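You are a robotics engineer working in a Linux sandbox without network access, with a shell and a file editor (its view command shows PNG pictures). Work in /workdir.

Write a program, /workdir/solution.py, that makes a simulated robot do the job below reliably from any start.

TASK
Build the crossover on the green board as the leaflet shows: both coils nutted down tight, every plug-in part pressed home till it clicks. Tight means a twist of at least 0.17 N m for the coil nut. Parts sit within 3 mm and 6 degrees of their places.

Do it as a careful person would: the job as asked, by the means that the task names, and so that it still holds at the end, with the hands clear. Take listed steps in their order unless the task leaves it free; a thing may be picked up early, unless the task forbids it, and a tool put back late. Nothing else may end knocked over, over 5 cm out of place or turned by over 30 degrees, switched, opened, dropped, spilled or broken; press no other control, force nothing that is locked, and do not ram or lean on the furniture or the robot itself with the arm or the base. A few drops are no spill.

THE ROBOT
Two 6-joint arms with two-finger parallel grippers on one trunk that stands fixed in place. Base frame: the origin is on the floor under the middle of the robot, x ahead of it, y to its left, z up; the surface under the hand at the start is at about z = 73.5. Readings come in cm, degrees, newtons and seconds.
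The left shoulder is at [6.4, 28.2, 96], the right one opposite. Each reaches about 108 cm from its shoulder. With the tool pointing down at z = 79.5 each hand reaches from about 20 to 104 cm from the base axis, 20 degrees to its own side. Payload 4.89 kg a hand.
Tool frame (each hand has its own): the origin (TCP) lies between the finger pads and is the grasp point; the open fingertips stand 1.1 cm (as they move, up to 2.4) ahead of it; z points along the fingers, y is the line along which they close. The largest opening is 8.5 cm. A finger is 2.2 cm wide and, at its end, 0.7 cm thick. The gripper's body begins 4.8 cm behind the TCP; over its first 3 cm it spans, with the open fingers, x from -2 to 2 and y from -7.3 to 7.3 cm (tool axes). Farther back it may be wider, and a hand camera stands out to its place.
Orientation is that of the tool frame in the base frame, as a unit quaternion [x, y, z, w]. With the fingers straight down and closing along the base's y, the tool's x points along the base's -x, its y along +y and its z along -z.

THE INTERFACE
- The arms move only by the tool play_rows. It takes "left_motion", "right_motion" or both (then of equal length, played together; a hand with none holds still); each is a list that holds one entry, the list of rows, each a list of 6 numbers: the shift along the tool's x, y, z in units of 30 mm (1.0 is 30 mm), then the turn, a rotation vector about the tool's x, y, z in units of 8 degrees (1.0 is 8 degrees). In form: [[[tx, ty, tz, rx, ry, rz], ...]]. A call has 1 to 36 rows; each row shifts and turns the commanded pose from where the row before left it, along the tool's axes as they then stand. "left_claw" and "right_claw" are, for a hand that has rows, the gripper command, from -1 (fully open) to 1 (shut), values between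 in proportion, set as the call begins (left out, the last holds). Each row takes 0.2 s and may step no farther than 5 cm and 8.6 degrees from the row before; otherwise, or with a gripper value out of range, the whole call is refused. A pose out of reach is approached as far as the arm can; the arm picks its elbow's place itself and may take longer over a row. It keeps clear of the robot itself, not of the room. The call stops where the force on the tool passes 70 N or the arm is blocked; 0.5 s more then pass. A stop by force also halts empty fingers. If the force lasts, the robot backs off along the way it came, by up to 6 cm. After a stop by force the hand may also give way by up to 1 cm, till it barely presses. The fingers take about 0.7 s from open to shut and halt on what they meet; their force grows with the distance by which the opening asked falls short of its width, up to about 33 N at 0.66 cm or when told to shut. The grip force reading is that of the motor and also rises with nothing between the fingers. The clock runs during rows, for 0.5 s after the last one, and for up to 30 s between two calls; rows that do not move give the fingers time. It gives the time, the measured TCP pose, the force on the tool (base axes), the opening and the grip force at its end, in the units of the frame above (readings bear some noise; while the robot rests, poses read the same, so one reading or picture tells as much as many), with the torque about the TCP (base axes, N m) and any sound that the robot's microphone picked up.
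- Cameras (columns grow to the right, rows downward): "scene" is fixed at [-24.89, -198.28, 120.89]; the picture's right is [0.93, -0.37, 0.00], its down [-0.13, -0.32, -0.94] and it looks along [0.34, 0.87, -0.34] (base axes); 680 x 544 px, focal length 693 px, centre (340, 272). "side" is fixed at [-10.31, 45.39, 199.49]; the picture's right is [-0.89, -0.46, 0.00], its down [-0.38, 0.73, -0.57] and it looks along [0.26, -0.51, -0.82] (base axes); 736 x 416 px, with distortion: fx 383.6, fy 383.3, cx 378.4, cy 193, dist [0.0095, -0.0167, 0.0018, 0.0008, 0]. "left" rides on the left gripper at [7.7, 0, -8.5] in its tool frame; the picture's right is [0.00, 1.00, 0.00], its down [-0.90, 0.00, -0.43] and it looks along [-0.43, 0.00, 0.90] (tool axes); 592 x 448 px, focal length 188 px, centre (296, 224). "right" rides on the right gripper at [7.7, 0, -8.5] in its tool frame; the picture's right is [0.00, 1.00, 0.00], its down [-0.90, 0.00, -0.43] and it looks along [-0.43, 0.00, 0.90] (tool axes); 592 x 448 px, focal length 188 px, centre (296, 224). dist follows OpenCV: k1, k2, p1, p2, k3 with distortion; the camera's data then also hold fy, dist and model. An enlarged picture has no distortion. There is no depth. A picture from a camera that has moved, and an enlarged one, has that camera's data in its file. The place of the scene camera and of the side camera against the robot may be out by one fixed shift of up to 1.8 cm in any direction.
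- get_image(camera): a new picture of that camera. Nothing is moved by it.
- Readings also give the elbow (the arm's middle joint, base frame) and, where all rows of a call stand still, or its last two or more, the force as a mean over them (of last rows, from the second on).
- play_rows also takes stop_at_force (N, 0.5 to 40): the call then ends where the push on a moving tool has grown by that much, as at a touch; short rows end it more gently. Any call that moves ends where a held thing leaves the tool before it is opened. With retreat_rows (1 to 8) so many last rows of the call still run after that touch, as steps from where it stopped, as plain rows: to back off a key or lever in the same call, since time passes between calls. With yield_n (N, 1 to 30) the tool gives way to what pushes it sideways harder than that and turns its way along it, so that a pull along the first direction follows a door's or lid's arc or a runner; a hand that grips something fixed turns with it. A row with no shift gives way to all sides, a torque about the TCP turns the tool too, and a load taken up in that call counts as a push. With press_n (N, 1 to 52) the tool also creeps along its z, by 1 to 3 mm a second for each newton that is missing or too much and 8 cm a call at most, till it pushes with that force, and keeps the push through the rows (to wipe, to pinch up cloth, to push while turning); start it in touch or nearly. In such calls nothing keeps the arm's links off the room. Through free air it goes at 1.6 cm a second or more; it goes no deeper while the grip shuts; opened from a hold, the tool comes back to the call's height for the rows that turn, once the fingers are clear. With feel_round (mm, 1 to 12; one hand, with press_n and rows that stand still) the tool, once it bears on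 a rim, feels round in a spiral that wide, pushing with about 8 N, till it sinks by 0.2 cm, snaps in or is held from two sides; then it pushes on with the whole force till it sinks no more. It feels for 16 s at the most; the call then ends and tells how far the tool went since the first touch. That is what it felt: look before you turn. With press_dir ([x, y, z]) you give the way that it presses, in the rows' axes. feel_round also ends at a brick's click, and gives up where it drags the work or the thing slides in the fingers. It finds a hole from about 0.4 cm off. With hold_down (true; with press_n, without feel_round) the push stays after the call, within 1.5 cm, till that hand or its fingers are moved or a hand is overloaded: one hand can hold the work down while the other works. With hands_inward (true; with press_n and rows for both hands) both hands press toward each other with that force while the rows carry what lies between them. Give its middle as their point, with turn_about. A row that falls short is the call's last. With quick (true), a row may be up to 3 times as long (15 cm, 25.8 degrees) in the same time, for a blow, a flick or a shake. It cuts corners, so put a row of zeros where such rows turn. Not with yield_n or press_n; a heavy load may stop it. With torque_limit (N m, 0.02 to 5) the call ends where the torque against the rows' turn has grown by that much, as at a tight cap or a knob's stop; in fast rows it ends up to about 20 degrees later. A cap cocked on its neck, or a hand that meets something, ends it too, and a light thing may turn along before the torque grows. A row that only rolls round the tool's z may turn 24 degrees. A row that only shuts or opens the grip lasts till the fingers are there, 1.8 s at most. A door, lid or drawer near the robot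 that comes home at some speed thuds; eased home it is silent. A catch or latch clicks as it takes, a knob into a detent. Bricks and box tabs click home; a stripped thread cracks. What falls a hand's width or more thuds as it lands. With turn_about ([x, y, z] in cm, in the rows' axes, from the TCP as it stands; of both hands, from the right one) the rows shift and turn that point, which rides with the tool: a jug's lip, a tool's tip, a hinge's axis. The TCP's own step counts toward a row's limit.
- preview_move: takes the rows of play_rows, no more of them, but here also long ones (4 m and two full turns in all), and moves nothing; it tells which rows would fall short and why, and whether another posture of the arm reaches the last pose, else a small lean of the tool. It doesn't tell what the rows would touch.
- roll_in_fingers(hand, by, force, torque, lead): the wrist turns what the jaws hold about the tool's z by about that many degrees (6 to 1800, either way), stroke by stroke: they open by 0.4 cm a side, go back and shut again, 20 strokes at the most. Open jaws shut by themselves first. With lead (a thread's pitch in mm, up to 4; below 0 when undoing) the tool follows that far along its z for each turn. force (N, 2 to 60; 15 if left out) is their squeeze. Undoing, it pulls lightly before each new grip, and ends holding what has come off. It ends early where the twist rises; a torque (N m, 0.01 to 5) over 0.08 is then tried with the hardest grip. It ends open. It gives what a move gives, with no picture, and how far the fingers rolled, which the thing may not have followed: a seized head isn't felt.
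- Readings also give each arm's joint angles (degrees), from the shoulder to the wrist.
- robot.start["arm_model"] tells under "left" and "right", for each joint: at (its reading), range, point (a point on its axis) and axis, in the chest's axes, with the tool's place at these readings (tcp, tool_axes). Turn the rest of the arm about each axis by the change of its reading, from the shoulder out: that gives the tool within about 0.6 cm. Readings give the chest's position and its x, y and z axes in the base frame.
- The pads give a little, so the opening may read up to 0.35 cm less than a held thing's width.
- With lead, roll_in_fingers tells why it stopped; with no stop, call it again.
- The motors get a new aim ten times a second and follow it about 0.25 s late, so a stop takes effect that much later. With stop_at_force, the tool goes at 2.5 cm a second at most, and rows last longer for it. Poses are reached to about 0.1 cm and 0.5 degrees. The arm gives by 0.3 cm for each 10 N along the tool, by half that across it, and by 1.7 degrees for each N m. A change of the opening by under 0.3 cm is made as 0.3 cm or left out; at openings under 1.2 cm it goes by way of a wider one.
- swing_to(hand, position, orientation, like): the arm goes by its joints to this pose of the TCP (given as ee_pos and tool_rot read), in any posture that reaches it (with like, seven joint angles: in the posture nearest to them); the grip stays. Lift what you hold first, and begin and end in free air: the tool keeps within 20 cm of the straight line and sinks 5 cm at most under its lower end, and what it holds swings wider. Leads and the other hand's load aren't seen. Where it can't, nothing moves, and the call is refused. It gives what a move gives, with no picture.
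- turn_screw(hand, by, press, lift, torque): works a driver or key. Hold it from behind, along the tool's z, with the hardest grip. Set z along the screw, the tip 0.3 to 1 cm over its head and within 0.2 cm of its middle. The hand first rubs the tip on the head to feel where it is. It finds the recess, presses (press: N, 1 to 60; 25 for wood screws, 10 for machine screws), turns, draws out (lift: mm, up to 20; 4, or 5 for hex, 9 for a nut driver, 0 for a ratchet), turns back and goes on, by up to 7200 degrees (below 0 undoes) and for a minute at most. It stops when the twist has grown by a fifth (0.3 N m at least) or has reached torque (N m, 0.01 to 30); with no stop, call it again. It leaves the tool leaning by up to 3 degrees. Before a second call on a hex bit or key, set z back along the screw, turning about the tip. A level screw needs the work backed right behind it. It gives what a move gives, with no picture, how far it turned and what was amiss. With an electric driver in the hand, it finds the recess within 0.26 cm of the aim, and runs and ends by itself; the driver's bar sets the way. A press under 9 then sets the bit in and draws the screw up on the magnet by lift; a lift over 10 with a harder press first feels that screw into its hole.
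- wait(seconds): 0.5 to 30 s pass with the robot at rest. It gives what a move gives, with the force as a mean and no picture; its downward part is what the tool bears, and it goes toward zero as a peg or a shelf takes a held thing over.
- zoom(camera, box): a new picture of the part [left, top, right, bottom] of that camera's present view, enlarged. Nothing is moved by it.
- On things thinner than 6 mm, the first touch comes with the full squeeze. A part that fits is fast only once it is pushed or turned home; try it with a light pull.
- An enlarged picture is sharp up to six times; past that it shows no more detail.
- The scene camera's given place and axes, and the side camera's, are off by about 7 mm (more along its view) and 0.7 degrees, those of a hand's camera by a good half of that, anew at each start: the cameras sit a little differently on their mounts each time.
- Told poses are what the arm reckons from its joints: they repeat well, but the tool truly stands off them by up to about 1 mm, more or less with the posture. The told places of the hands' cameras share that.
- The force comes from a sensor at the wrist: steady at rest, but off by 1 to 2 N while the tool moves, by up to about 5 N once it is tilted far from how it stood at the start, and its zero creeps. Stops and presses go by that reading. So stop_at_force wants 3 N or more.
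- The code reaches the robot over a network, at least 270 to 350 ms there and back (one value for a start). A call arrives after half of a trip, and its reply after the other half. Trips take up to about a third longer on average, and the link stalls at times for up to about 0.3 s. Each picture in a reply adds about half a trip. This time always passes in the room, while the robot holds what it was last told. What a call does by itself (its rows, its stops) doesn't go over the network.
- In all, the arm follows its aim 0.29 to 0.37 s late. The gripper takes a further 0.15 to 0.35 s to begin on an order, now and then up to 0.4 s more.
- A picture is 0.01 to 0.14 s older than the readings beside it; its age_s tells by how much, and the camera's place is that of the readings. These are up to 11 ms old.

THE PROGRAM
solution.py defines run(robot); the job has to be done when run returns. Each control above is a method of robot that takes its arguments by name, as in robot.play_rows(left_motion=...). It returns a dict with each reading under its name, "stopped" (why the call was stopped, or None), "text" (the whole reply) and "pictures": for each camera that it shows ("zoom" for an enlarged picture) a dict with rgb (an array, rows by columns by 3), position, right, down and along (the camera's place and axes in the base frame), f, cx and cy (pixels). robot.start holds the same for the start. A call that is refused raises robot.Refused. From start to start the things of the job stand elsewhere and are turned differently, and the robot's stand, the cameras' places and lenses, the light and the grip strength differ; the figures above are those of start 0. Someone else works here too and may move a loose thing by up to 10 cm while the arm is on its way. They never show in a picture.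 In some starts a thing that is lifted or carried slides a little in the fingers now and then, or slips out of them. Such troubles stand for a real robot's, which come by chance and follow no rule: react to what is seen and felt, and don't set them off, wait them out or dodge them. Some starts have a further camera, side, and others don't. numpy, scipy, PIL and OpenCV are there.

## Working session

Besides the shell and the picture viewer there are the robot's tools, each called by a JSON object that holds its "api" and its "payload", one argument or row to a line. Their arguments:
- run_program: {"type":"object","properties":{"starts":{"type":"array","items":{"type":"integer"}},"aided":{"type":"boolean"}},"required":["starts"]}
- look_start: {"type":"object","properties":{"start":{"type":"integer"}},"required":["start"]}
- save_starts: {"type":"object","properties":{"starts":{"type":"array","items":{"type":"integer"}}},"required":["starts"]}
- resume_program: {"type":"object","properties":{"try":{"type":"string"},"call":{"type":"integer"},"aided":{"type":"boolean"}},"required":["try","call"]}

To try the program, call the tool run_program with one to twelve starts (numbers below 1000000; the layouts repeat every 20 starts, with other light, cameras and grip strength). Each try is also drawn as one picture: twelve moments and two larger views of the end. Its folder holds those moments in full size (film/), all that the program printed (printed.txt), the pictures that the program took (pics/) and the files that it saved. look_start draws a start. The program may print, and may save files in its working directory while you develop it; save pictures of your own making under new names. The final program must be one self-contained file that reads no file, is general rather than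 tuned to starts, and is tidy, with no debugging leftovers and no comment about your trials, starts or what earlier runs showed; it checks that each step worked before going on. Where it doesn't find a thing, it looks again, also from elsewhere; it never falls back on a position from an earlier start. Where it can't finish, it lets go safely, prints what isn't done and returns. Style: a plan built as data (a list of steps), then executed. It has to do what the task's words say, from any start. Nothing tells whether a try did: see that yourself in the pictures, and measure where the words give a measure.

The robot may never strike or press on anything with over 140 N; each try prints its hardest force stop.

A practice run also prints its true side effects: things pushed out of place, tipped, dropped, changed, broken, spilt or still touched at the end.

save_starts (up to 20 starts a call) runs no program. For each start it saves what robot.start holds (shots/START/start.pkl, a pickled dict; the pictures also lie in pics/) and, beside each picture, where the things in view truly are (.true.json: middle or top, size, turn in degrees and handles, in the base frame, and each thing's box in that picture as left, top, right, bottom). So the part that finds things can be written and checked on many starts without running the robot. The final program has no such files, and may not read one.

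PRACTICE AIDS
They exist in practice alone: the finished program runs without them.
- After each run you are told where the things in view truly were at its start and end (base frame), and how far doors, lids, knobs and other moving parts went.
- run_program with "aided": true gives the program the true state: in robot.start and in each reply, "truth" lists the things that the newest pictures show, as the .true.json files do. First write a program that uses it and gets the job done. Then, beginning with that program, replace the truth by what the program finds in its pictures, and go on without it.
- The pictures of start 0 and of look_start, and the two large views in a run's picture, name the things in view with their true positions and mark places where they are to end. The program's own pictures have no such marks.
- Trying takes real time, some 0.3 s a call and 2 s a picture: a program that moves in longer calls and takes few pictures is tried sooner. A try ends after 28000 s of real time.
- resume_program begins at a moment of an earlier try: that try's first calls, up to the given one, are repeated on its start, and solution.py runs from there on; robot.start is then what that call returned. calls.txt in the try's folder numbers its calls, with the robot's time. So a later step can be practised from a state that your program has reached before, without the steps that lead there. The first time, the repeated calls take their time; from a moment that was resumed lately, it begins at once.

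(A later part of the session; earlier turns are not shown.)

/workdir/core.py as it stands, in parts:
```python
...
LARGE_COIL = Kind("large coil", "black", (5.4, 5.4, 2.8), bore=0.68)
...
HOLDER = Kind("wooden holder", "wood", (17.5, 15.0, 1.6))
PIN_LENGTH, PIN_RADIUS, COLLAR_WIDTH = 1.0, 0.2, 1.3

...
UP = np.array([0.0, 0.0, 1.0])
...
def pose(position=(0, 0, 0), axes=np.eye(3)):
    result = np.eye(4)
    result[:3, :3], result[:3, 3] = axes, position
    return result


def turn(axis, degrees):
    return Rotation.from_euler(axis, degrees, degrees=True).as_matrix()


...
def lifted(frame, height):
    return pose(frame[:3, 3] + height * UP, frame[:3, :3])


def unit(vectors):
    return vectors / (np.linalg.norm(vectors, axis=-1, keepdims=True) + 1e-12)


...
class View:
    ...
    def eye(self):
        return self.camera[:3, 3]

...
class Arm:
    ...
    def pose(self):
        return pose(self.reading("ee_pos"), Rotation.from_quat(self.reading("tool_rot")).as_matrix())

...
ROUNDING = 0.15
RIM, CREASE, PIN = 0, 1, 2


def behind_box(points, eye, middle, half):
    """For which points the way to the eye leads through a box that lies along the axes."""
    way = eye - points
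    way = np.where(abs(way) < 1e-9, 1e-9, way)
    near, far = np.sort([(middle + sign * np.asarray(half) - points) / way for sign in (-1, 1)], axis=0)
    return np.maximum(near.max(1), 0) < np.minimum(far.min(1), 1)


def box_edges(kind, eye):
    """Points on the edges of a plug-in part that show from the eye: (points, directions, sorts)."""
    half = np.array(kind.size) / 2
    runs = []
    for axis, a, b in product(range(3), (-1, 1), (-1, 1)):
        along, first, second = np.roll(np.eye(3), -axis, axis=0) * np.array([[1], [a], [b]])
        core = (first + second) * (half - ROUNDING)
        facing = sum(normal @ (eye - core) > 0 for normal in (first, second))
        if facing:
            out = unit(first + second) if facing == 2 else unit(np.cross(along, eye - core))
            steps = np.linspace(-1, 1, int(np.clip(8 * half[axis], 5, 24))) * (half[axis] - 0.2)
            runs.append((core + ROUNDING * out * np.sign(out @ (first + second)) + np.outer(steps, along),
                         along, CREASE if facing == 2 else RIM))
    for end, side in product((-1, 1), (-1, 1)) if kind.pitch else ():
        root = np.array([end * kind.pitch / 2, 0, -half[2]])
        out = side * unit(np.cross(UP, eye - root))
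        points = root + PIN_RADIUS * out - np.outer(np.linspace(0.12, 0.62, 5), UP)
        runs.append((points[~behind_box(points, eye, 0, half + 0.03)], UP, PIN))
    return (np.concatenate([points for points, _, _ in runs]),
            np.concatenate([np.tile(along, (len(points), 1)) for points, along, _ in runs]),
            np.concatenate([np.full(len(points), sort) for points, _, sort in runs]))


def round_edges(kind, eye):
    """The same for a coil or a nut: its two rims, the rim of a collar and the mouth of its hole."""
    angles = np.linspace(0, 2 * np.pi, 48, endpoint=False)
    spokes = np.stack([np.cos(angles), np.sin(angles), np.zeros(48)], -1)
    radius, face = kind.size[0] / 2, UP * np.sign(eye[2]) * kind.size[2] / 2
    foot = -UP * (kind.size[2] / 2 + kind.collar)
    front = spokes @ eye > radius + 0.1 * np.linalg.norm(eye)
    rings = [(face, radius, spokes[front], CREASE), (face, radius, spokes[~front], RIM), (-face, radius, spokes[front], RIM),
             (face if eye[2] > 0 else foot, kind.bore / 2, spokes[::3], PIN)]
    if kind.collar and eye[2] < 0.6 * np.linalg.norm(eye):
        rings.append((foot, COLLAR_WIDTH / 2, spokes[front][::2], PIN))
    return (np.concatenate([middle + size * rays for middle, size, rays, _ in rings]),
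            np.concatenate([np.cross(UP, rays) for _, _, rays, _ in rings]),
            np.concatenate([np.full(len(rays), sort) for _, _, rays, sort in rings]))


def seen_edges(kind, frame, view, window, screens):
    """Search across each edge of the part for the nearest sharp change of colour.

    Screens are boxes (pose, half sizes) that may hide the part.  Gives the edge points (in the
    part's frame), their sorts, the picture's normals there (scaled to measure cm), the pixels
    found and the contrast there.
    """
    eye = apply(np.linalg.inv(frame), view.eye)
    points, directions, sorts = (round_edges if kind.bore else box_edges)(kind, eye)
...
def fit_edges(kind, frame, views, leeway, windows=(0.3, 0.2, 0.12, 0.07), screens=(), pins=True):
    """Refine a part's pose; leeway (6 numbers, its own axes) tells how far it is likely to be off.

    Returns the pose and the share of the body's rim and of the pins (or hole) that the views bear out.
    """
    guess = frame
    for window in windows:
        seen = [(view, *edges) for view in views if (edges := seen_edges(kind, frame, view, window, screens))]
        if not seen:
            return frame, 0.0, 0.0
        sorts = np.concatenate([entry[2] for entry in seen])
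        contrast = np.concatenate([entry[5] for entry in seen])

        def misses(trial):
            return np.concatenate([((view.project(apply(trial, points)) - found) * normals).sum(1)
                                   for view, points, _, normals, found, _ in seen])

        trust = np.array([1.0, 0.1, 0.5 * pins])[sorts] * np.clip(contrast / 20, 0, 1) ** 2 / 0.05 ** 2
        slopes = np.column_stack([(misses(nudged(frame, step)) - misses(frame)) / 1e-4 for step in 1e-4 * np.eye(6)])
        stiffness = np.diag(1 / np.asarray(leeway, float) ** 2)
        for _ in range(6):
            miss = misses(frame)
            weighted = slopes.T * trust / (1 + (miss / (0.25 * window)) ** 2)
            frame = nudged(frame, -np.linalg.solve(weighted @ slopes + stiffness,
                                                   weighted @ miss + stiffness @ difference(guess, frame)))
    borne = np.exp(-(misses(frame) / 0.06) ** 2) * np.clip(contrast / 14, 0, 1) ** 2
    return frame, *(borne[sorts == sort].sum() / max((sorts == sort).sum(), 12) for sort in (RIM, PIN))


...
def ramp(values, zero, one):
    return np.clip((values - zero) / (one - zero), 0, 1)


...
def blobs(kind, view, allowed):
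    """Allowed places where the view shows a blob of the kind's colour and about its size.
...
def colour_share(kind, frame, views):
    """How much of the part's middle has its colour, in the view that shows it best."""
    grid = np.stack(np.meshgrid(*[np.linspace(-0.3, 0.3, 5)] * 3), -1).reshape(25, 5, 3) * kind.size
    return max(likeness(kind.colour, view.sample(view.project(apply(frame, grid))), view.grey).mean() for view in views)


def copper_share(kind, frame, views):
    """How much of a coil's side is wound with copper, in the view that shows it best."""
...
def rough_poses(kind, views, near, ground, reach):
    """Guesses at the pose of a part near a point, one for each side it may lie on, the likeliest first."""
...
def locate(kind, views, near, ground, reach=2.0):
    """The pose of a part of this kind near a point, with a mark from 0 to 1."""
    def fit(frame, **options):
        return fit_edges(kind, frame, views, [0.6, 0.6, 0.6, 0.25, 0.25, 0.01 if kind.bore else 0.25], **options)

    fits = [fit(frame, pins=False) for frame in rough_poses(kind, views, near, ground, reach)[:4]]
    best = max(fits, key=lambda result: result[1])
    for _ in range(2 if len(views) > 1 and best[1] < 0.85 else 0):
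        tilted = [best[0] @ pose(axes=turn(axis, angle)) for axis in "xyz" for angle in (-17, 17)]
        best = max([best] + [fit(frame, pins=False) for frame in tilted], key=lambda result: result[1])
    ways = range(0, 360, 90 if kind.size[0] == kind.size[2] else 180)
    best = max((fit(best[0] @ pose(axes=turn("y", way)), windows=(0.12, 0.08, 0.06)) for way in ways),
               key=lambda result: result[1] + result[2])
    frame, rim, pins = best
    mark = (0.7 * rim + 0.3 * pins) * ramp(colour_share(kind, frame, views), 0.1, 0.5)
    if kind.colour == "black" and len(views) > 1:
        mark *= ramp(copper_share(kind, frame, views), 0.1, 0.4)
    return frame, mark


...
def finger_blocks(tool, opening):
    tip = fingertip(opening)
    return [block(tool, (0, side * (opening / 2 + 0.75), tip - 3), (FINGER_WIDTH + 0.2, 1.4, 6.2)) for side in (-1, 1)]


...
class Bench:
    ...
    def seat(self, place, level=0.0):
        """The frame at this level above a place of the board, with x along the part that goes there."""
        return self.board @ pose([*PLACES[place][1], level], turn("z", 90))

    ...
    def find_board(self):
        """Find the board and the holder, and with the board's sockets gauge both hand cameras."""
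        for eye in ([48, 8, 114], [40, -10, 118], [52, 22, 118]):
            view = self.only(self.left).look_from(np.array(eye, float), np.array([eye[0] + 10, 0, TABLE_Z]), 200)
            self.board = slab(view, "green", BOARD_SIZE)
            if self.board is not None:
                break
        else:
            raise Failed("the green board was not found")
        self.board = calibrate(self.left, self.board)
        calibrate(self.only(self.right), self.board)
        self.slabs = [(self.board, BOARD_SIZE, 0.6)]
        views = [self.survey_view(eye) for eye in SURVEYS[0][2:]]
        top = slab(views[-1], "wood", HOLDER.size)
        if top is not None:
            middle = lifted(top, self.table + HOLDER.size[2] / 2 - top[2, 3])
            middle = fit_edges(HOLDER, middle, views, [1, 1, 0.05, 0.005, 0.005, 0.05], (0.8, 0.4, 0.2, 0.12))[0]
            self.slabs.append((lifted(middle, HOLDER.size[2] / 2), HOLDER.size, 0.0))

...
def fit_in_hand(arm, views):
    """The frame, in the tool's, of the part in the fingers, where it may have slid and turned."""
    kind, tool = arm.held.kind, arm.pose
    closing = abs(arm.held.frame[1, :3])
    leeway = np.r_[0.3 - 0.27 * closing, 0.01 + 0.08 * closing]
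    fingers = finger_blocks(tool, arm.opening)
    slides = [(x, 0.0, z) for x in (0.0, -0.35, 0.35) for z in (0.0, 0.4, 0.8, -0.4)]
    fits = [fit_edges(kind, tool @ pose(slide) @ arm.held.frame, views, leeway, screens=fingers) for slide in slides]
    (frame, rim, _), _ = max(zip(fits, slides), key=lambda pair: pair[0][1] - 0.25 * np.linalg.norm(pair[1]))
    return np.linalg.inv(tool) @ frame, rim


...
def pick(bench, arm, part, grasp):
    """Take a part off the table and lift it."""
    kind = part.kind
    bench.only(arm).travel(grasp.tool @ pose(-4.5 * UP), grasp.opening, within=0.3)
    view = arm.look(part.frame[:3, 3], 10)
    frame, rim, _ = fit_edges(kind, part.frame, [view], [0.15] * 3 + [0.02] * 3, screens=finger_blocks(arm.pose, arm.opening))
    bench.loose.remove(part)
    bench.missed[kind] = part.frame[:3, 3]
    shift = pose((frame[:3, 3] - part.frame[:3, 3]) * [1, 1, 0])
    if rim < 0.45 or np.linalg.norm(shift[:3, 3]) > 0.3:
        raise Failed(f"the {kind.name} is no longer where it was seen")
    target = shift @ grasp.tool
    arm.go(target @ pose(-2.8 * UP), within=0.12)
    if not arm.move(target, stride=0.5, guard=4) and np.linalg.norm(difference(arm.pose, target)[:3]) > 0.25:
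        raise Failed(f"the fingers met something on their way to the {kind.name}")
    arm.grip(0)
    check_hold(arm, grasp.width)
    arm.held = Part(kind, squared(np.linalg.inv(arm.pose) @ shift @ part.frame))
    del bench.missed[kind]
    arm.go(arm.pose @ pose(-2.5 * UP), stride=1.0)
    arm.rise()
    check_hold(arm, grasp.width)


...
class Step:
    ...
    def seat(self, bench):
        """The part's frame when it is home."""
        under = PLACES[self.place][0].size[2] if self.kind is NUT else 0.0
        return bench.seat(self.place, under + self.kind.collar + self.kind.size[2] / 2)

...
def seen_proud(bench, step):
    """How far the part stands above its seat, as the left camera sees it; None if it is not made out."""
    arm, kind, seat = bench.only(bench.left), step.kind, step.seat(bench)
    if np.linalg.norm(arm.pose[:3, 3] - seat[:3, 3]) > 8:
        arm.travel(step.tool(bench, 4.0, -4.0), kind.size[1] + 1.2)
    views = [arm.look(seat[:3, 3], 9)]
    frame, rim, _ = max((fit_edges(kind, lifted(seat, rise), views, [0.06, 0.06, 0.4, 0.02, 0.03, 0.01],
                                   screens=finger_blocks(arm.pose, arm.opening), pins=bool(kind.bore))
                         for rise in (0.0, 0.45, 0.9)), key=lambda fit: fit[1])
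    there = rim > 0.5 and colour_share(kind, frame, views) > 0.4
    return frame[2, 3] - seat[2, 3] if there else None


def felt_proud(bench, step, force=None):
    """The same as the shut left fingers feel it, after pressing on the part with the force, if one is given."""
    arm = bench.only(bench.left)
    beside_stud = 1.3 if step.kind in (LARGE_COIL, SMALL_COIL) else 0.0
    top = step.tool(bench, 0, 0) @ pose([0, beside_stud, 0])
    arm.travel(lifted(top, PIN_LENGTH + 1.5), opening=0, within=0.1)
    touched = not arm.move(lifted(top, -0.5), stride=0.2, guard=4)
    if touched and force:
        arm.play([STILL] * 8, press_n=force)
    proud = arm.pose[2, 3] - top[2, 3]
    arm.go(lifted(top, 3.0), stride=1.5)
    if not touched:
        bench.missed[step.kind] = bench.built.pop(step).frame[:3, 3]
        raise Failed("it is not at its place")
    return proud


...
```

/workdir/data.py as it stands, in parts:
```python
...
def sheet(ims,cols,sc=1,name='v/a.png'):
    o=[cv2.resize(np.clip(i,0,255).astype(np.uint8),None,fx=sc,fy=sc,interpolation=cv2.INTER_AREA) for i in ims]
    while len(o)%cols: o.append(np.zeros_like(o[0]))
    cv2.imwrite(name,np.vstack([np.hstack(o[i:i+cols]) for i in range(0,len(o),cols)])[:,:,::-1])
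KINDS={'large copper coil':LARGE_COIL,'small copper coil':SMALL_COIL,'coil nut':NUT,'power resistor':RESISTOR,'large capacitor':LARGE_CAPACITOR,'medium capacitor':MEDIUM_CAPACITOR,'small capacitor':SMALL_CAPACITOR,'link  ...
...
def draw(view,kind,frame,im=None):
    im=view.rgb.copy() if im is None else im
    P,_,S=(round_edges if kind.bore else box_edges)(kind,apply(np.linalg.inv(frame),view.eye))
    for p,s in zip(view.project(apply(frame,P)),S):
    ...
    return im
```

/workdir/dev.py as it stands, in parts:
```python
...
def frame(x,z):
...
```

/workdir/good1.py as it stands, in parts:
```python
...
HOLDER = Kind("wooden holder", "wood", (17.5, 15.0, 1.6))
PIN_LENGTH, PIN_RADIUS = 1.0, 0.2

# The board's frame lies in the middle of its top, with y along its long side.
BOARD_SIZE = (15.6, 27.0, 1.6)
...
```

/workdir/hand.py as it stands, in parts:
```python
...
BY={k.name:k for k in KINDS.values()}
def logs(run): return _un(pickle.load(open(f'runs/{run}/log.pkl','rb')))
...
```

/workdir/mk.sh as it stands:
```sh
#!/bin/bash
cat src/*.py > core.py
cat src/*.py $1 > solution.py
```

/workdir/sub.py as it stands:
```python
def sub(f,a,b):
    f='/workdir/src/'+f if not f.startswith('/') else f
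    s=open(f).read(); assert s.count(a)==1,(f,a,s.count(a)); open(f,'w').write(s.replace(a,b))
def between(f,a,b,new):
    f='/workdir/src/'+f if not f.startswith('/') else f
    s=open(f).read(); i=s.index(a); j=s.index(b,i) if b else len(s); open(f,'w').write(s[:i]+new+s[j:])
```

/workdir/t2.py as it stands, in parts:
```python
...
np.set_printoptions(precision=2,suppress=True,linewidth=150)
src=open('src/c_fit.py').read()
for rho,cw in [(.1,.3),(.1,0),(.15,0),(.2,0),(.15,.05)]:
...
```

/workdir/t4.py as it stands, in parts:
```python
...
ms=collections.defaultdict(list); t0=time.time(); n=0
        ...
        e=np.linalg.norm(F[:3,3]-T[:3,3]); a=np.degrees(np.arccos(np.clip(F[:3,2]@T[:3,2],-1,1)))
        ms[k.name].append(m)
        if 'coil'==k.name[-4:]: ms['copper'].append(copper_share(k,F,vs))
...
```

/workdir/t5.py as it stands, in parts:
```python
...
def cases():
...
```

View /workdir/v/a.png

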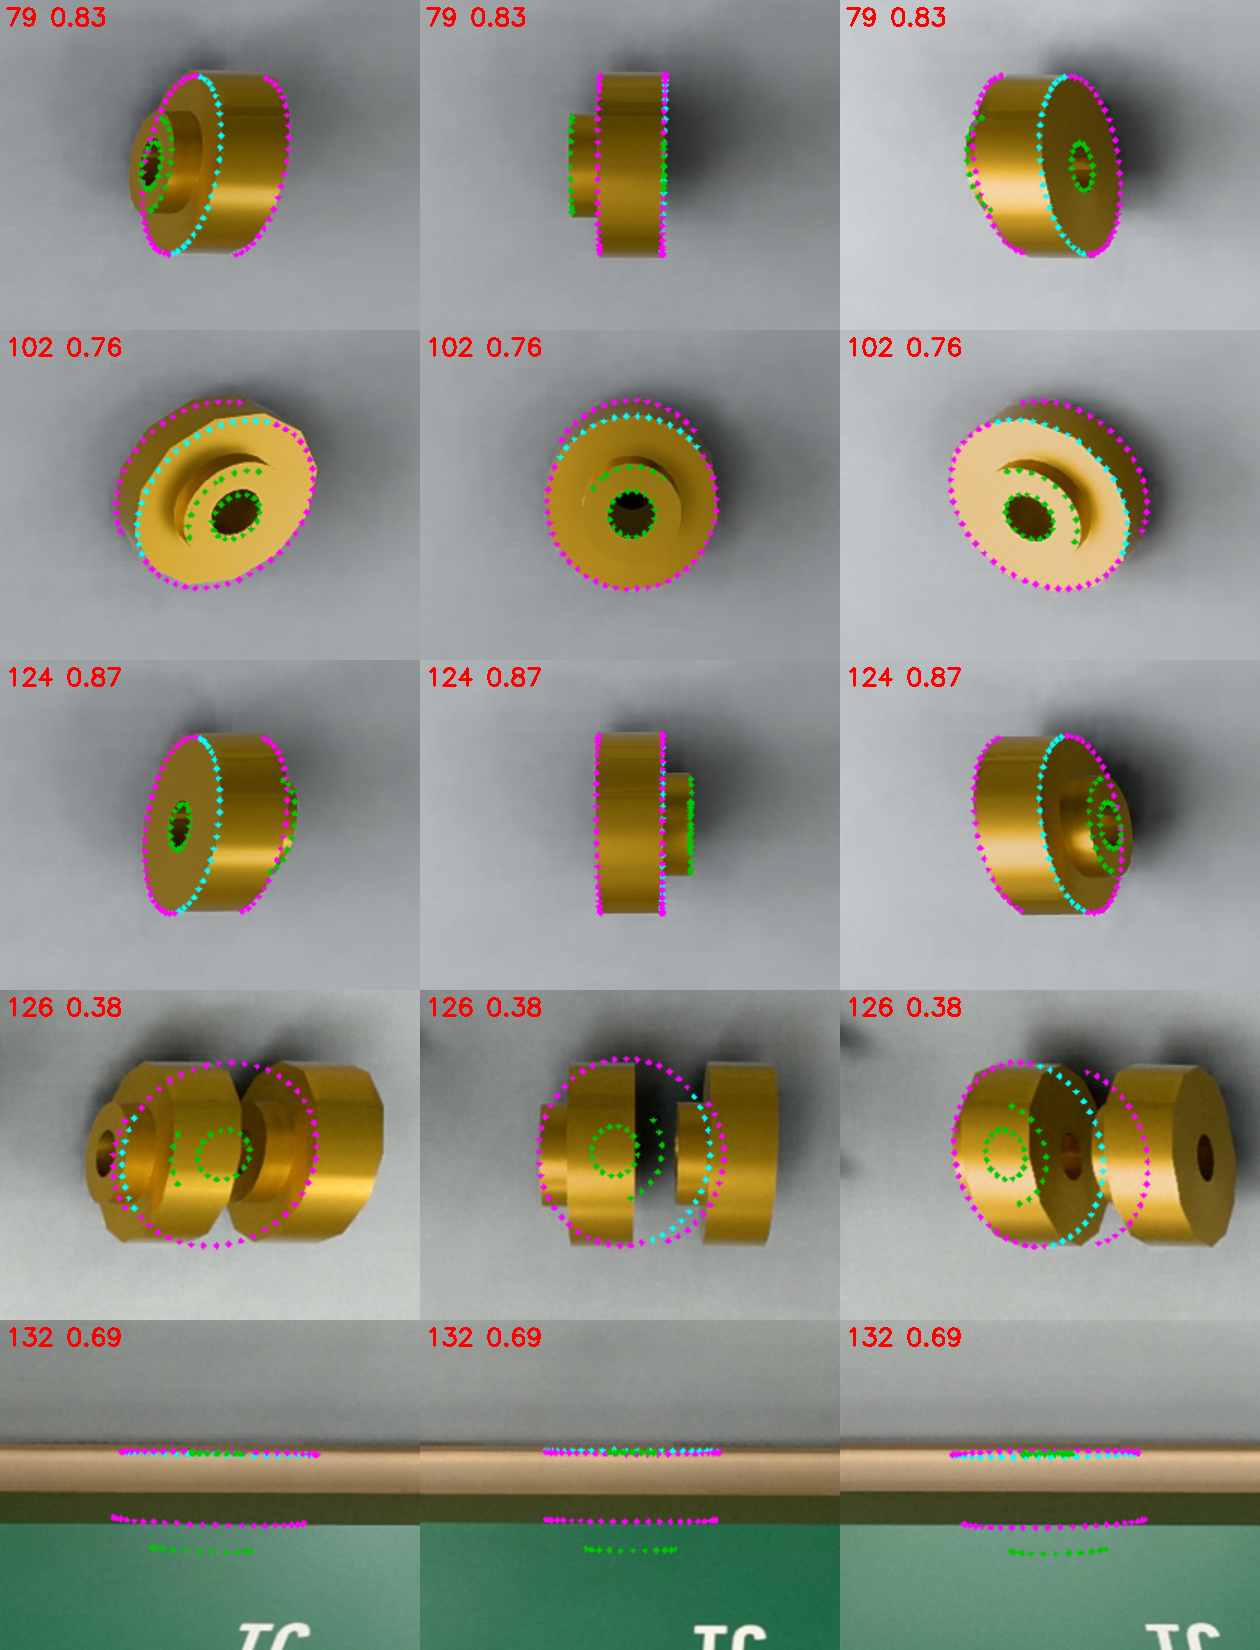

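```bash
cd /workdir && python - <<'E'
from sub import *
between('c_fit.py','def round_edges','def seen_edges','''def round_edges(kind, eye):
    """The same for a coil or a nut: its rims, the mouth of its hole and, seen from aside, its flanks."""
    angles = np.linspace(0, 2 * np.pi, 48, endpoint=False)
    spokes = np.stack([np.cos(angles), np.sin(angles), np.zeros(48)], -1)
    radius, face = kind.size[0] / 2, UP * np.sign(eye[2]) * kind.size[2] / 2
    foot = -UP * (kind.size[2] / 2 + kind.collar)
    front = spokes @ eye > radius + 0.1 * np.linalg.norm(eye)
    rings = [(face, radius, spokes[front], CREASE), (face, radius, spokes[~front], RIM),
             (-face, radius, spokes[front], RIM), (face if eye[2] > 0 else foot, kind.bore / 2, spokes[::3], PIN)]
    if kind.collar and unit(eye)[2] < 0.5:
        rings.append((foot, COLLAR_WIDTH / 2, spokes[front][::2], PIN))
    runs = [(middle + size * rays, np.cross(UP, rays), sort) for middle, size, rays, sort in rings]
    if abs(unit(eye)[2]) < 0.5:
        flank = unit(np.cross(UP, eye)) * (radius - (0 if kind.collar else FLANGE))
        runs += [(side * flank + np.outer(np.linspace(-0.7, 0.7, 8), face), UP, RIM) for side in (-1, 1)]
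    return joined(runs)


''')
between('c_fit.py','    return (np.concatenate([points for points, _, _ in runs]),','def round_edges','''    return joined(runs)


''')
sub('c_fit.py','def box_edges','''def joined(runs):
    """Runs of (points, direction or directions, sort) as three arrays."""
    return (np.concatenate([points for points, _, _ in runs]),
            np.concatenate([np.broadcast_to(along, points.shape) for points, along, _ in runs]),
            np.concatenate([np.full(len(points), sort) for points, _, sort in runs]))


def box_edges''')
sub('a_base.py','PIN_LENGTH, PIN_RADIUS, COLLAR_WIDTH = 1.0, 0.2, 1.3','PIN_LENGTH, PIN_RADIUS = 1.0, 0.2\nCOLLAR_WIDTH = 1.35\nFLANGE = 0.15            # how far a coil\'s flanges stand out from its winding')
sub('c_fit.py','RIM, CREASE, PIN = 0, 1, 2\n','''RIM, CREASE, PIN = 0, 1, 2


class Fit(NamedTuple):
    """A part's pose, and the shares of its edges that the views bear out."""
    frame: np.ndarray
    rim: float = 0.0
    pins: float = 0.0       # or the hole
    weakest: float = 0.0    # of the rim, in that direction across the pictures where it is least
''')
sub('c_fit.py','''    """Refine a part's pose; leeway (6 numbers, its own axes) tells how far it is likely to be off.

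    Returns the pose and the share of the body's rim and of the pins (or hole) that the views bear out.
    """''','''    """Refine a part's pose; leeway (6 numbers, its own axes) tells how far it is likely to be off."""''')
sub('c_fit.py','return frame, 0.0, 0.0','return Fit(frame)')
between('c_fit.py','    return frame, *(borne',None,'''    normals = unit(np.concatenate([entry[3] for entry in seen]))
    facing = (normals @ [[1, 0.71, 0, -0.71], [0, 0.71, 1, 0.71]]).T ** 4 * (sorts == RIM)
    rim, pins, *ways = (borne @ which / max(which.sum(), 12) for which in (sorts == RIM, sorts == PIN, *facing))
    return Fit(frame, rim, pins, min(ways))
''')
sub('d_find.py','best = max(fits, key=lambda result: result[1])','best = max(fits, key=lambda result: result.rim)')
sub('d_find.py','best[1] < 0.85','best.rim < 0.85')
sub('d_find.py','[best[0] @ pose(axes=turn(axis','[best.frame @ pose(axes=turn(axis')
sub('d_find.py','for frame in tilted], key=lambda result: result[1])','for frame in tilted], key=lambda result: result.rim)')
between('d_find.py','    best = max((fit(best[0]',None,'''    best = max((fit(best.frame @ pose(axes=turn("y", way)), windows=(0.12, 0.08, 0.06)) for way in ways),
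               key=lambda result: result.rim + result.pins)
    mark = (0.7 * best.rim + 0.3 * best.pins) * ramp(colour_share(kind, best.frame, views), 0.1, 0.5)
    if len(views) > 1:
        mark *= ramp(best.weakest, 0.15, 0.4)
        mark *= ramp(copper_share(kind, best.frame, views), 0.1, 0.4) if kind.colour == "black" else 1
    global LAST; LAST = best
    return best.frame, mark
''')
sub('f_bench.py','(0.8, 0.4, 0.2, 0.12))[0]','(0.8, 0.4, 0.2, 0.12)).frame')
sub('g_hands.py','''    (frame, rim, _), _ = max(zip(fits, slides), key=lambda pair: pair[0][1] - 0.25 * np.linalg.norm(pair[1]))
    return np.linalg.inv(tool) @ frame, rim
''','''    best, _ = max(zip(fits, slides), key=lambda pair: pair[0].rim - 0.25 * np.linalg.norm(pair[1]))
    return np.linalg.inv(tool) @ best.frame, best.rim
''')
sub('g_hands.py','    frame, rim, _ = fit_edges(kind, part.frame, [view]','    fit = fit_edges(kind, part.frame, [view]')
sub('g_hands.py','shift = pose((frame[:3, 3] - part.frame','shift = pose((fit.frame[:3, 3] - part.frame')
sub('g_hands.py','    if rim < 0.45 or np.linalg.norm(shift','    if fit.rim < 0.45 or np.linalg.norm(shift')
between('h_steps.py','    frame, rim, _ = max((fit_edges(kind, lifted(seat','def felt_proud','''    leeway, fingers = [0.06, 0.06, 0.4, 0.02, 0.03, 0.01], finger_blocks(arm.pose, arm.opening)
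    fits = [fit_edges(kind, lifted(seat, rise), views, leeway, screens=fingers, pins=bool(kind.bore))
            for rise in (0.0, 0.45, 0.9)]
    best = max(fits, key=lambda fit: fit.rim)
    there = best.rim > 0.5 and colour_share(kind, best.frame, views) > 0.4
    return best.frame[2, 3] - seat[2, 3] if there else None


''')
E
./mk.sh spy.py; cat > t9.py <<'E'
from hand import *
import core
np.set_printoptions(precision=2,suppress=True,linewidth=200)
ims=[]
for run in sorted(os.listdir('runs')):
  if not os.path.exists(f'runs/{run}/log.pkl') or run<'017': continue
  for e in logs(run)['log']:
    if (e[0]=='locate2' or e[0]=='locate' and run<'020') and len(e[2])>1:
        kn,vs,near,ground,r,truth=e[1:7]; kind=BY[kn]
        F,m=locate(kind,vs,near,ground)
        ts=[np.linalg.norm(F[:3,3]-t['centre']) for t in truth if KINDS.get(t['name']) is kind]
        print(run,kn,F[:3,3],F[:3,2],'old %.2f new %.2f'%(r[1],m),np.round(core.LAST[1:],2),'d %.1f'%min(ts,default=99))
        if kn.endswith('coil') and abs(F[2,2])<.3 and m>.4:
          for v in vs:
            im=draw(v,kind,F); ims.append(im)
sheet(ims,3,.9)
E
python t9.py
```

```text
018_start28 resistor [ 89.8  -19.62  75.01] [ 0.92 -0.02  0.4 ] old 0.41 new 0.00 [0.55 0.09 0.04] d 11.4
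018_start31 resistor [ 88.3  -32.24  76.19] [-0.08 -1.    0.02] old 0.22 new 0.00 [0.29 0.06 0.12] d 20.2
019_start42 resistor [ 66.64 -38.78  74.34] [ 0.26 -0.02 -0.96] old 0.43 new 0.43 [0.5  0.26 0.47] d 27.1
019_start45 resistor [ 83.55 -24.58  74.26] [-0.97 -0.03 -0.26] old 0.45 new 0.07 [0.59 0.1  0.19] d 33.1
019_start50 resistor [ 83.74 -20.61  73.58] [-0.95 -0.05 -0.3 ] old 0.38 new 0.00 [0.52 0.06 0.07] d 12.0
020_start1 large coil [51.75 27.18 74.81] [-0.02  0.02  1.  ] old 0.74 new 0.74 [0.76 0.68 0.67] d 0.1
020_start1 coil nut [66.84  5.75 74.27] [0.01 0.01 1.  ] old 0.86 new 0.86 [0.85 0.87 0.79] d 0.2
020_start1 coil nut [38.71 15.26 74.61] [0.01 1.   0.02] old 0.83 new 0.80 [0.78 0.85 0.71] d 0.2
020_start1 coil nut [38.58 14.89 73.91] [ 0.01 -0.01 -1.  ] old 0.76 new 0.77 [0.78 0.75 0.69] d 0.2
020_start1 coil nut [38.6  15.25 74.57] [ 0.01 -1.   -0.01] old 0.87 new 0.87 [0.87 0.89 0.84] d 0.2
020_start1 coil nut [38.52 15.28 74.3 ] [0.01 0.04 1.  ] old 0.81 new 0.81 [0.81 0.81 0.72] d 0.2
020_start1 coil nut [38.64 15.01 74.28] [0.   0.01 1.  ] old 0.76 new 0.76 [0.75 0.78 0.67] d 0.2
020_start1 large coil [49.88 12.62 76.12] [ 0.01 -1.    0.05] old 0.00 new 0.00 [0.26 0.35 0.16] d 17.2
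020_start1 large coil [69.14 -5.07 77.09] [-0.46 -0.84  0.3 ] old 0.00 new 0.00 [0.27 0.4  0.09] d 42.7
020_start1 large coil [ 37.44 -18.54  75.68] [ 0.27 -0.34  0.9 ] old 0.00 new 0.00 [0.21 0.01 0.15] d 46.8
020_start1 large coil [ 52.82 -19.8   74.7 ] [-0.05  0.03  1.  ] old 0.00 new 0.00 [0.27 0.12 0.13] d 49.0
020_start1 large coil [41.48  2.55 75.01] [-0.14 -0.26 -0.96] old 0.00 new 0.00 [0.27 0.1  0.19] d 25.5
020_start1 large coil [ 43.45 -36.36  77.11] [-0.98 -0.01 -0.21] old 0.34 new 0.03 [0.27 0.36 0.17] d 64.4
020_start1 large coil [42.08 28.01 76.1 ] [ 0.07 -1.   -0.  ] old 0.60 new 0.59 [0.68 0.37 0.61] d 0.1
020_start1 large coil [38.54 27.14 74.82] [-0.01  0.02  1.  ] old 0.84 new 0.84 [0.86 0.79 0.83] d 99.0
020_start1 large coil [38.63 26.97 74.81] [-0.01  0.01  1.  ] old 0.88 new 0.88 [0.9  0.85 0.87] d 99.0
020_start14 small coil [53.26 18.95 74.41] [ 0.  0. -1.] old 0.94 new 0.94 [0.93 0.95 0.91] d 0.1
020_start14 coil nut [69.4  26.52 74.91] [ 0.   -1.   -0.02] old 0.26 new 0.17 [0.34 0.22 0.32] d 24.1
020_start14 coil nut [69.6  26.53 74.93] [ 0. -1.  0.] old 0.32 new 0.22 [0.36 0.22 0.32] d 24.2
020_start14 coil nut [79.53 24.84 73.69] [ 0.    0.43 -0.9 ] old 0.35 new 0.00 [0.29 0.01 0.24] d 27.5
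020_start14 coil nut [62.25  3.49 74.3 ] [-0.01  0.01  1.  ] old 0.92 new 0.92 [0.9  0.97 0.89] d 0.2
020_start14 coil nut [53.93  8.07 74.32] [-0.03  0.01  1.  ] old 0.85 new 0.85 [0.84 0.88 0.8 ] d 0.2
020_start14 coil nut [56.73  4.77 75.09] [ 0.4   0.29 -0.87] old 0.38 new 0.39 [0.43 0.29 0.41] d 0.8
020_start14 coil nut [64.32 19.48 74.75] [-0.95 -0.   -0.32] old 0.69 new 0.00 [0.63 0.51 0.07] d 15.4
020_start14 small coil [56.25 20.41 75.42] [-0. -1. -0.] old 0.77 new 0.74 [0.8  0.61 0.78] d 0.1
020_start14 small coil [56.46 18.1  74.44] [-0.02  0.01  1.  ] old 0.90 new 0.90 [0.9  0.89 0.88] d 99.0
020_start5 small coil [58.62 22.82 74.45] [-0.01  0.02  1.  ] old 0.87 new 0.87 [0.88 0.85 0.86] d 0.1
020_start5 coil nut [65.24 23.31 74.36] [-0.01  0.02  1.  ] old 0.92 new 0.92 [0.91 0.93 0.89] d 0.3
020_start5 small coil [53.39 21.63 75.5 ] [ 0.01  1.   -0.  ] old 0.68 new 0.66 [0.78 0.39 0.75] d 0.0
020_start5 small coil [53.51 19.11 74.47] [ 0.02 -0.01 -1.  ] old 0.87 new 0.87 [0.87 0.86 0.86] d 99.0
```

View /workdir/v/a.png

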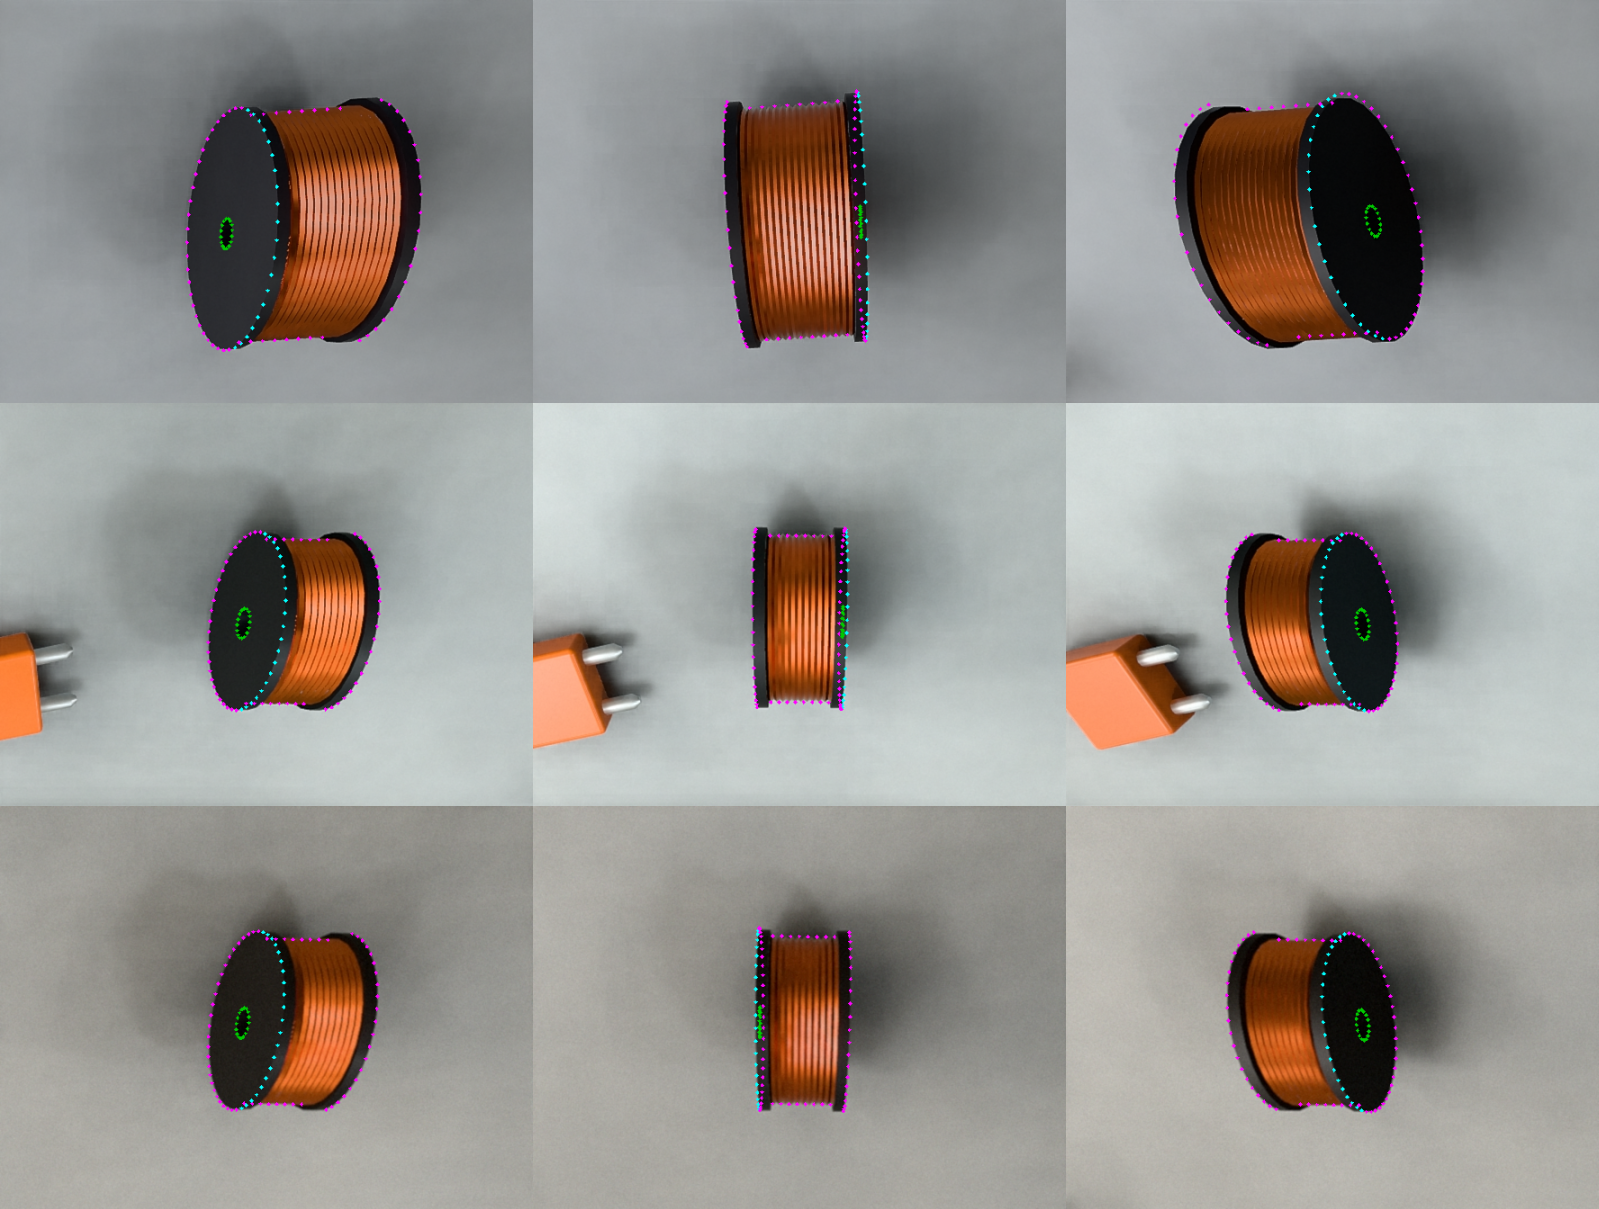

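```bash
cd /workdir && python - <<'E'
from sub import *
between('d_find.py','    mark = (0.7 * best.rim','    global LAST','''    mark = (0.7 * best.rim + 0.3 * best.pins) * ramp(best.weakest, 0.1, 0.4)
    mark *= ramp(colour_share(kind, best.frame, views), 0.1, 0.5)
    if kind.colour == "black" and len(views) > 1:
        mark *= ramp(copper_share(kind, best.frame, views), 0.1, 0.4)
''')
sub('/workdir/t4.py','ms[k.name].append(m)','ms[k.name].append(m); import core; ms["w "+k.name].append(core.LAST.weakest)\n        if k.bore: a=min(a,180-a) if not k.collar else a; e-=.2*bool(k.collar)')
E
./mk.sh spy.py; export OMP_NUM_THREADS=1; python t4.py; timeout 500 python t5.py 010_start2 011_start3 017_start6
```

```text
1 2 coil nut 0.01 4.6 0.77
1.4195521559034074 77 {'large coil': np.float64(0.85), 'w large coil': np.float64(0.82), 'copper': np.float32(0.55), 'small coil': np.float64(0.81), 'w small coil': np.float64(0.75), 'coil nut': np.float64(0.77), 'w coil nut': np.float64(0.67), 'large capacitor': np.float64(0.72), 'w large capacitor': np.float64(0.66), 'medium capacitor': np.float64(0.77), 'w medium capacitor': np.float64(0.59), 'small capacitor': np.float64(0.83), 'w small capacitor': np.float64(0.75), 'resistor': np.float64(0.77), 'w resistor': np.float64(0.7), 'link plug': np.float64(0.72), 'w link plug': np.float64(0.65)}
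large copper coil 11 [((0.07, 0), '011_start3088_zoom', [-12.0, 17.0]), ((0.66, 0), 'd13', [2.0, 23.0]), ((0.69, 0), 'd2', [6.0, 39.0])] maxrank 0 
     false 37 6 [((0.73, 2), 'd2', [1.0, 15.0]), ((0.7, 2), 'd13', [1.0, 15.0]), ((0.64, 3), 'd2', [3.0, 15.0])]
small copper coil 15 [((0.54, 0), '011_start3090_zoom', [-10.0, 35.0]), ((0.57, 0), '017_start6132_zoom', [-6.0, 44.0]), ((0.7, 0), 'd13', [14.0, 1.0])] maxrank 1 
     false 67 14 [((0.77, 2), 'd16', [-1.0, 15.0]), ((0.77, 2), 'd13', [0.0, 15.0]), ((0.76, 2), 'd2', [0.0, 15.0])]
coil nut 23 [((0.46, 0), 'd16', [14.0, 13.0]), ((0.5, 0), '011_start3090_zoom', [7.0, 31.0]), ((0.51, 0), '011_start3088_zoom', [7.0, 31.0])] maxrank 2 
     false 32 5 [((0.51, 4), '011_start3088_zoom', [-7.0, 14.0]), ((0.48, 2), '011_start3088_zoom', [6.0, 14.0]), ((0.45, 2), 'd13', [15.0, -3.0])]
power resistor 26 [((0.55, 1), 'd16', [1.0, -18.0]), ((0.61, 0), '017_start6051_zoom', [14.0, -43.0]), ((0.63, 0), '017_start6053_zoom', [14.0, -43.0])] maxrank 1 
     false 114 5 [((0.59, 6), '011_start3053_zoom', [16.0, -33.0]), ((0.52, 3), 'd15', [-5.0, 0.0]), ((0.48, 3), 'd0', [17.0, -43.0])]
large capacitor 14 [((0.57, 0), 'd0', [9.0, -16.0]), ((0.65, 0), 'd13', [-14.0, -1.0]), ((0.67, 0), 'd9', [0.0, -41.0])] maxrank 0 
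     false 0 0 []
medium capacitor 11 [((0.49, 0), '011_start3048_zoom', [-2.0, -18.0]), ((0.59, 0), '011_start3063_zoom', [-2.0, -18.0]), ((0.66, 0), 'd13', [10.0, -12.0])] maxrank 0 
     false 30 0 [((0.39, 0), '011_start3053_zoom', [6.0, -34.0]), ((0.34, 2), 'd1', [-8.0, -22.0]), ((0.34, 1), 'd9', [-8.0, -22.0])]
small capacitor 13 [((0.55, 0), 'd15', [1.0, -17.0]), ((0.56, 0), 'd0', [-15.0, -18.0]), ((0.6, 0), '017_start6053_zoom', [12.0, -22.0])] maxrank 0 
     false 0 0 []
link plug 28 [((0.54, 1), '011_start3048_zoom', [-11.0, -21.0]), ((0.58, 1), '011_start3063_zoom', [-11.0, -21.0]), ((0.61, 0), '011_start3053_zoom', [-11.0, -21.0])] maxrank 1 
     false 65 2 [((0.58, 1), 'd0', [7.0, -15.0]), ((0.49, 4), 'd15', [-9.0, -22.0]), ((0.28, 0), 'd1', [-9.0, -22.0])]
114.22279262542725
```

```bash
cd /workdir && python - <<'E'
from sub import *
sub('d_find.py','if kind.colour == "black" and len(views) > 1:','if kind.colour == "black" and (len(views) > 1 or abs(best.frame[2, 2]) < 0.7):    # its side shows')
E
./mk.sh spy.py; cat > t9.py <<'E'
import sys; sys.argv=['x','011_start3']
from t5 import *
import core
for name,B,v,T in cases():
    if name=='011_start3088_zoom':
        k=LARGE_COIL; im=v.rgb.copy()
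        for p in blobs(k,v,lambda p:abs(p[1]-v.eye[1])<17 and -23<p[0]-B[0]<17.5):
            F,m=locate(k,[v],p,73.5,1.0); print(p,F[:3,3],F[:3,2],m,core.LAST[1:]); draw(v,k,F,im)
            for g in rough_poses(k,[v],p,73.5,1.0): print('    ',g[:3,3],g[:3,2],np.round(fit_edges(k,g,[v],[.6,.6,.6,.25,.25,.01],pins=False)[1:],2))
        print([t['centre'] for t in T if 'large copper' in t['name']])
        sheet([im],1,2)
E
python t9.py
```

```text
[50.37 19.76 76.3 ] [50.21 19.28 74.62] [0.76 0.31 0.57] 0.0 (np.float64(0.35545257469274966), np.float64(0.00205995792027007), np.float64(0.18813487971182083))
     [50.27 19.46 74.9 ] [0. 0. 1.] [0.27 0.   0.21]
     [50.37 19.36 75.6 ] [0. 0. 1.] [0.32 0.   0.17]
     [50.27 20.56 76.2 ] [ 0. -1.  0.] [0.18 0.35 0.16]
     [50.43 20.56 76.9 ] [0.07 1.   0.  ] [0.19 0.16 0.15]
[62.57 16.56 76.3 ] [63.49 17.06 76.07] [ 0.    1.   -0.07] 0.0 (np.float64(0.4494999570012538), np.float64(0.7109641200836154), np.float64(0.40570969163411524))
     [63.57 17.06 76.2 ] [ 0. -1.  0.] [0.44 0.18 0.35]
     [63.57 17.06 76.9 ] [ 0. -1.  0.] [0.31 0.12 0.3 ]
     [62.27 15.76 74.9 ] [0. 0. 1.] [0.2  0.03 0.09]
     [62.97 16.36 75.6 ] [0. 0. 1.] [0.16 0.08 0.06]
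[66.77 15.36 76.3 ] [66.85 14.31 77.04] [-0.    1.   -0.07] 0.0 (np.float64(0.52116696739042), np.float64(0.9081929717619743), np.float64(0.49133517756169093))
     [67.17 14.86 76.2 ] [ 0. -1.  0.] [0.46 0.91 0.44]
     [66.97 14.36 76.9 ] [ 0. -1.  0.] [0.54 0.81 0.51]
     [67.07 14.36 75.6 ] [0. 0. 1.] [0.18 0.01 0.12]
     [67.37 14.36 74.9 ] [0. 0. 1.] [0.23 0.01 0.17]
[[50.2, 19.4, 74.9]]
```

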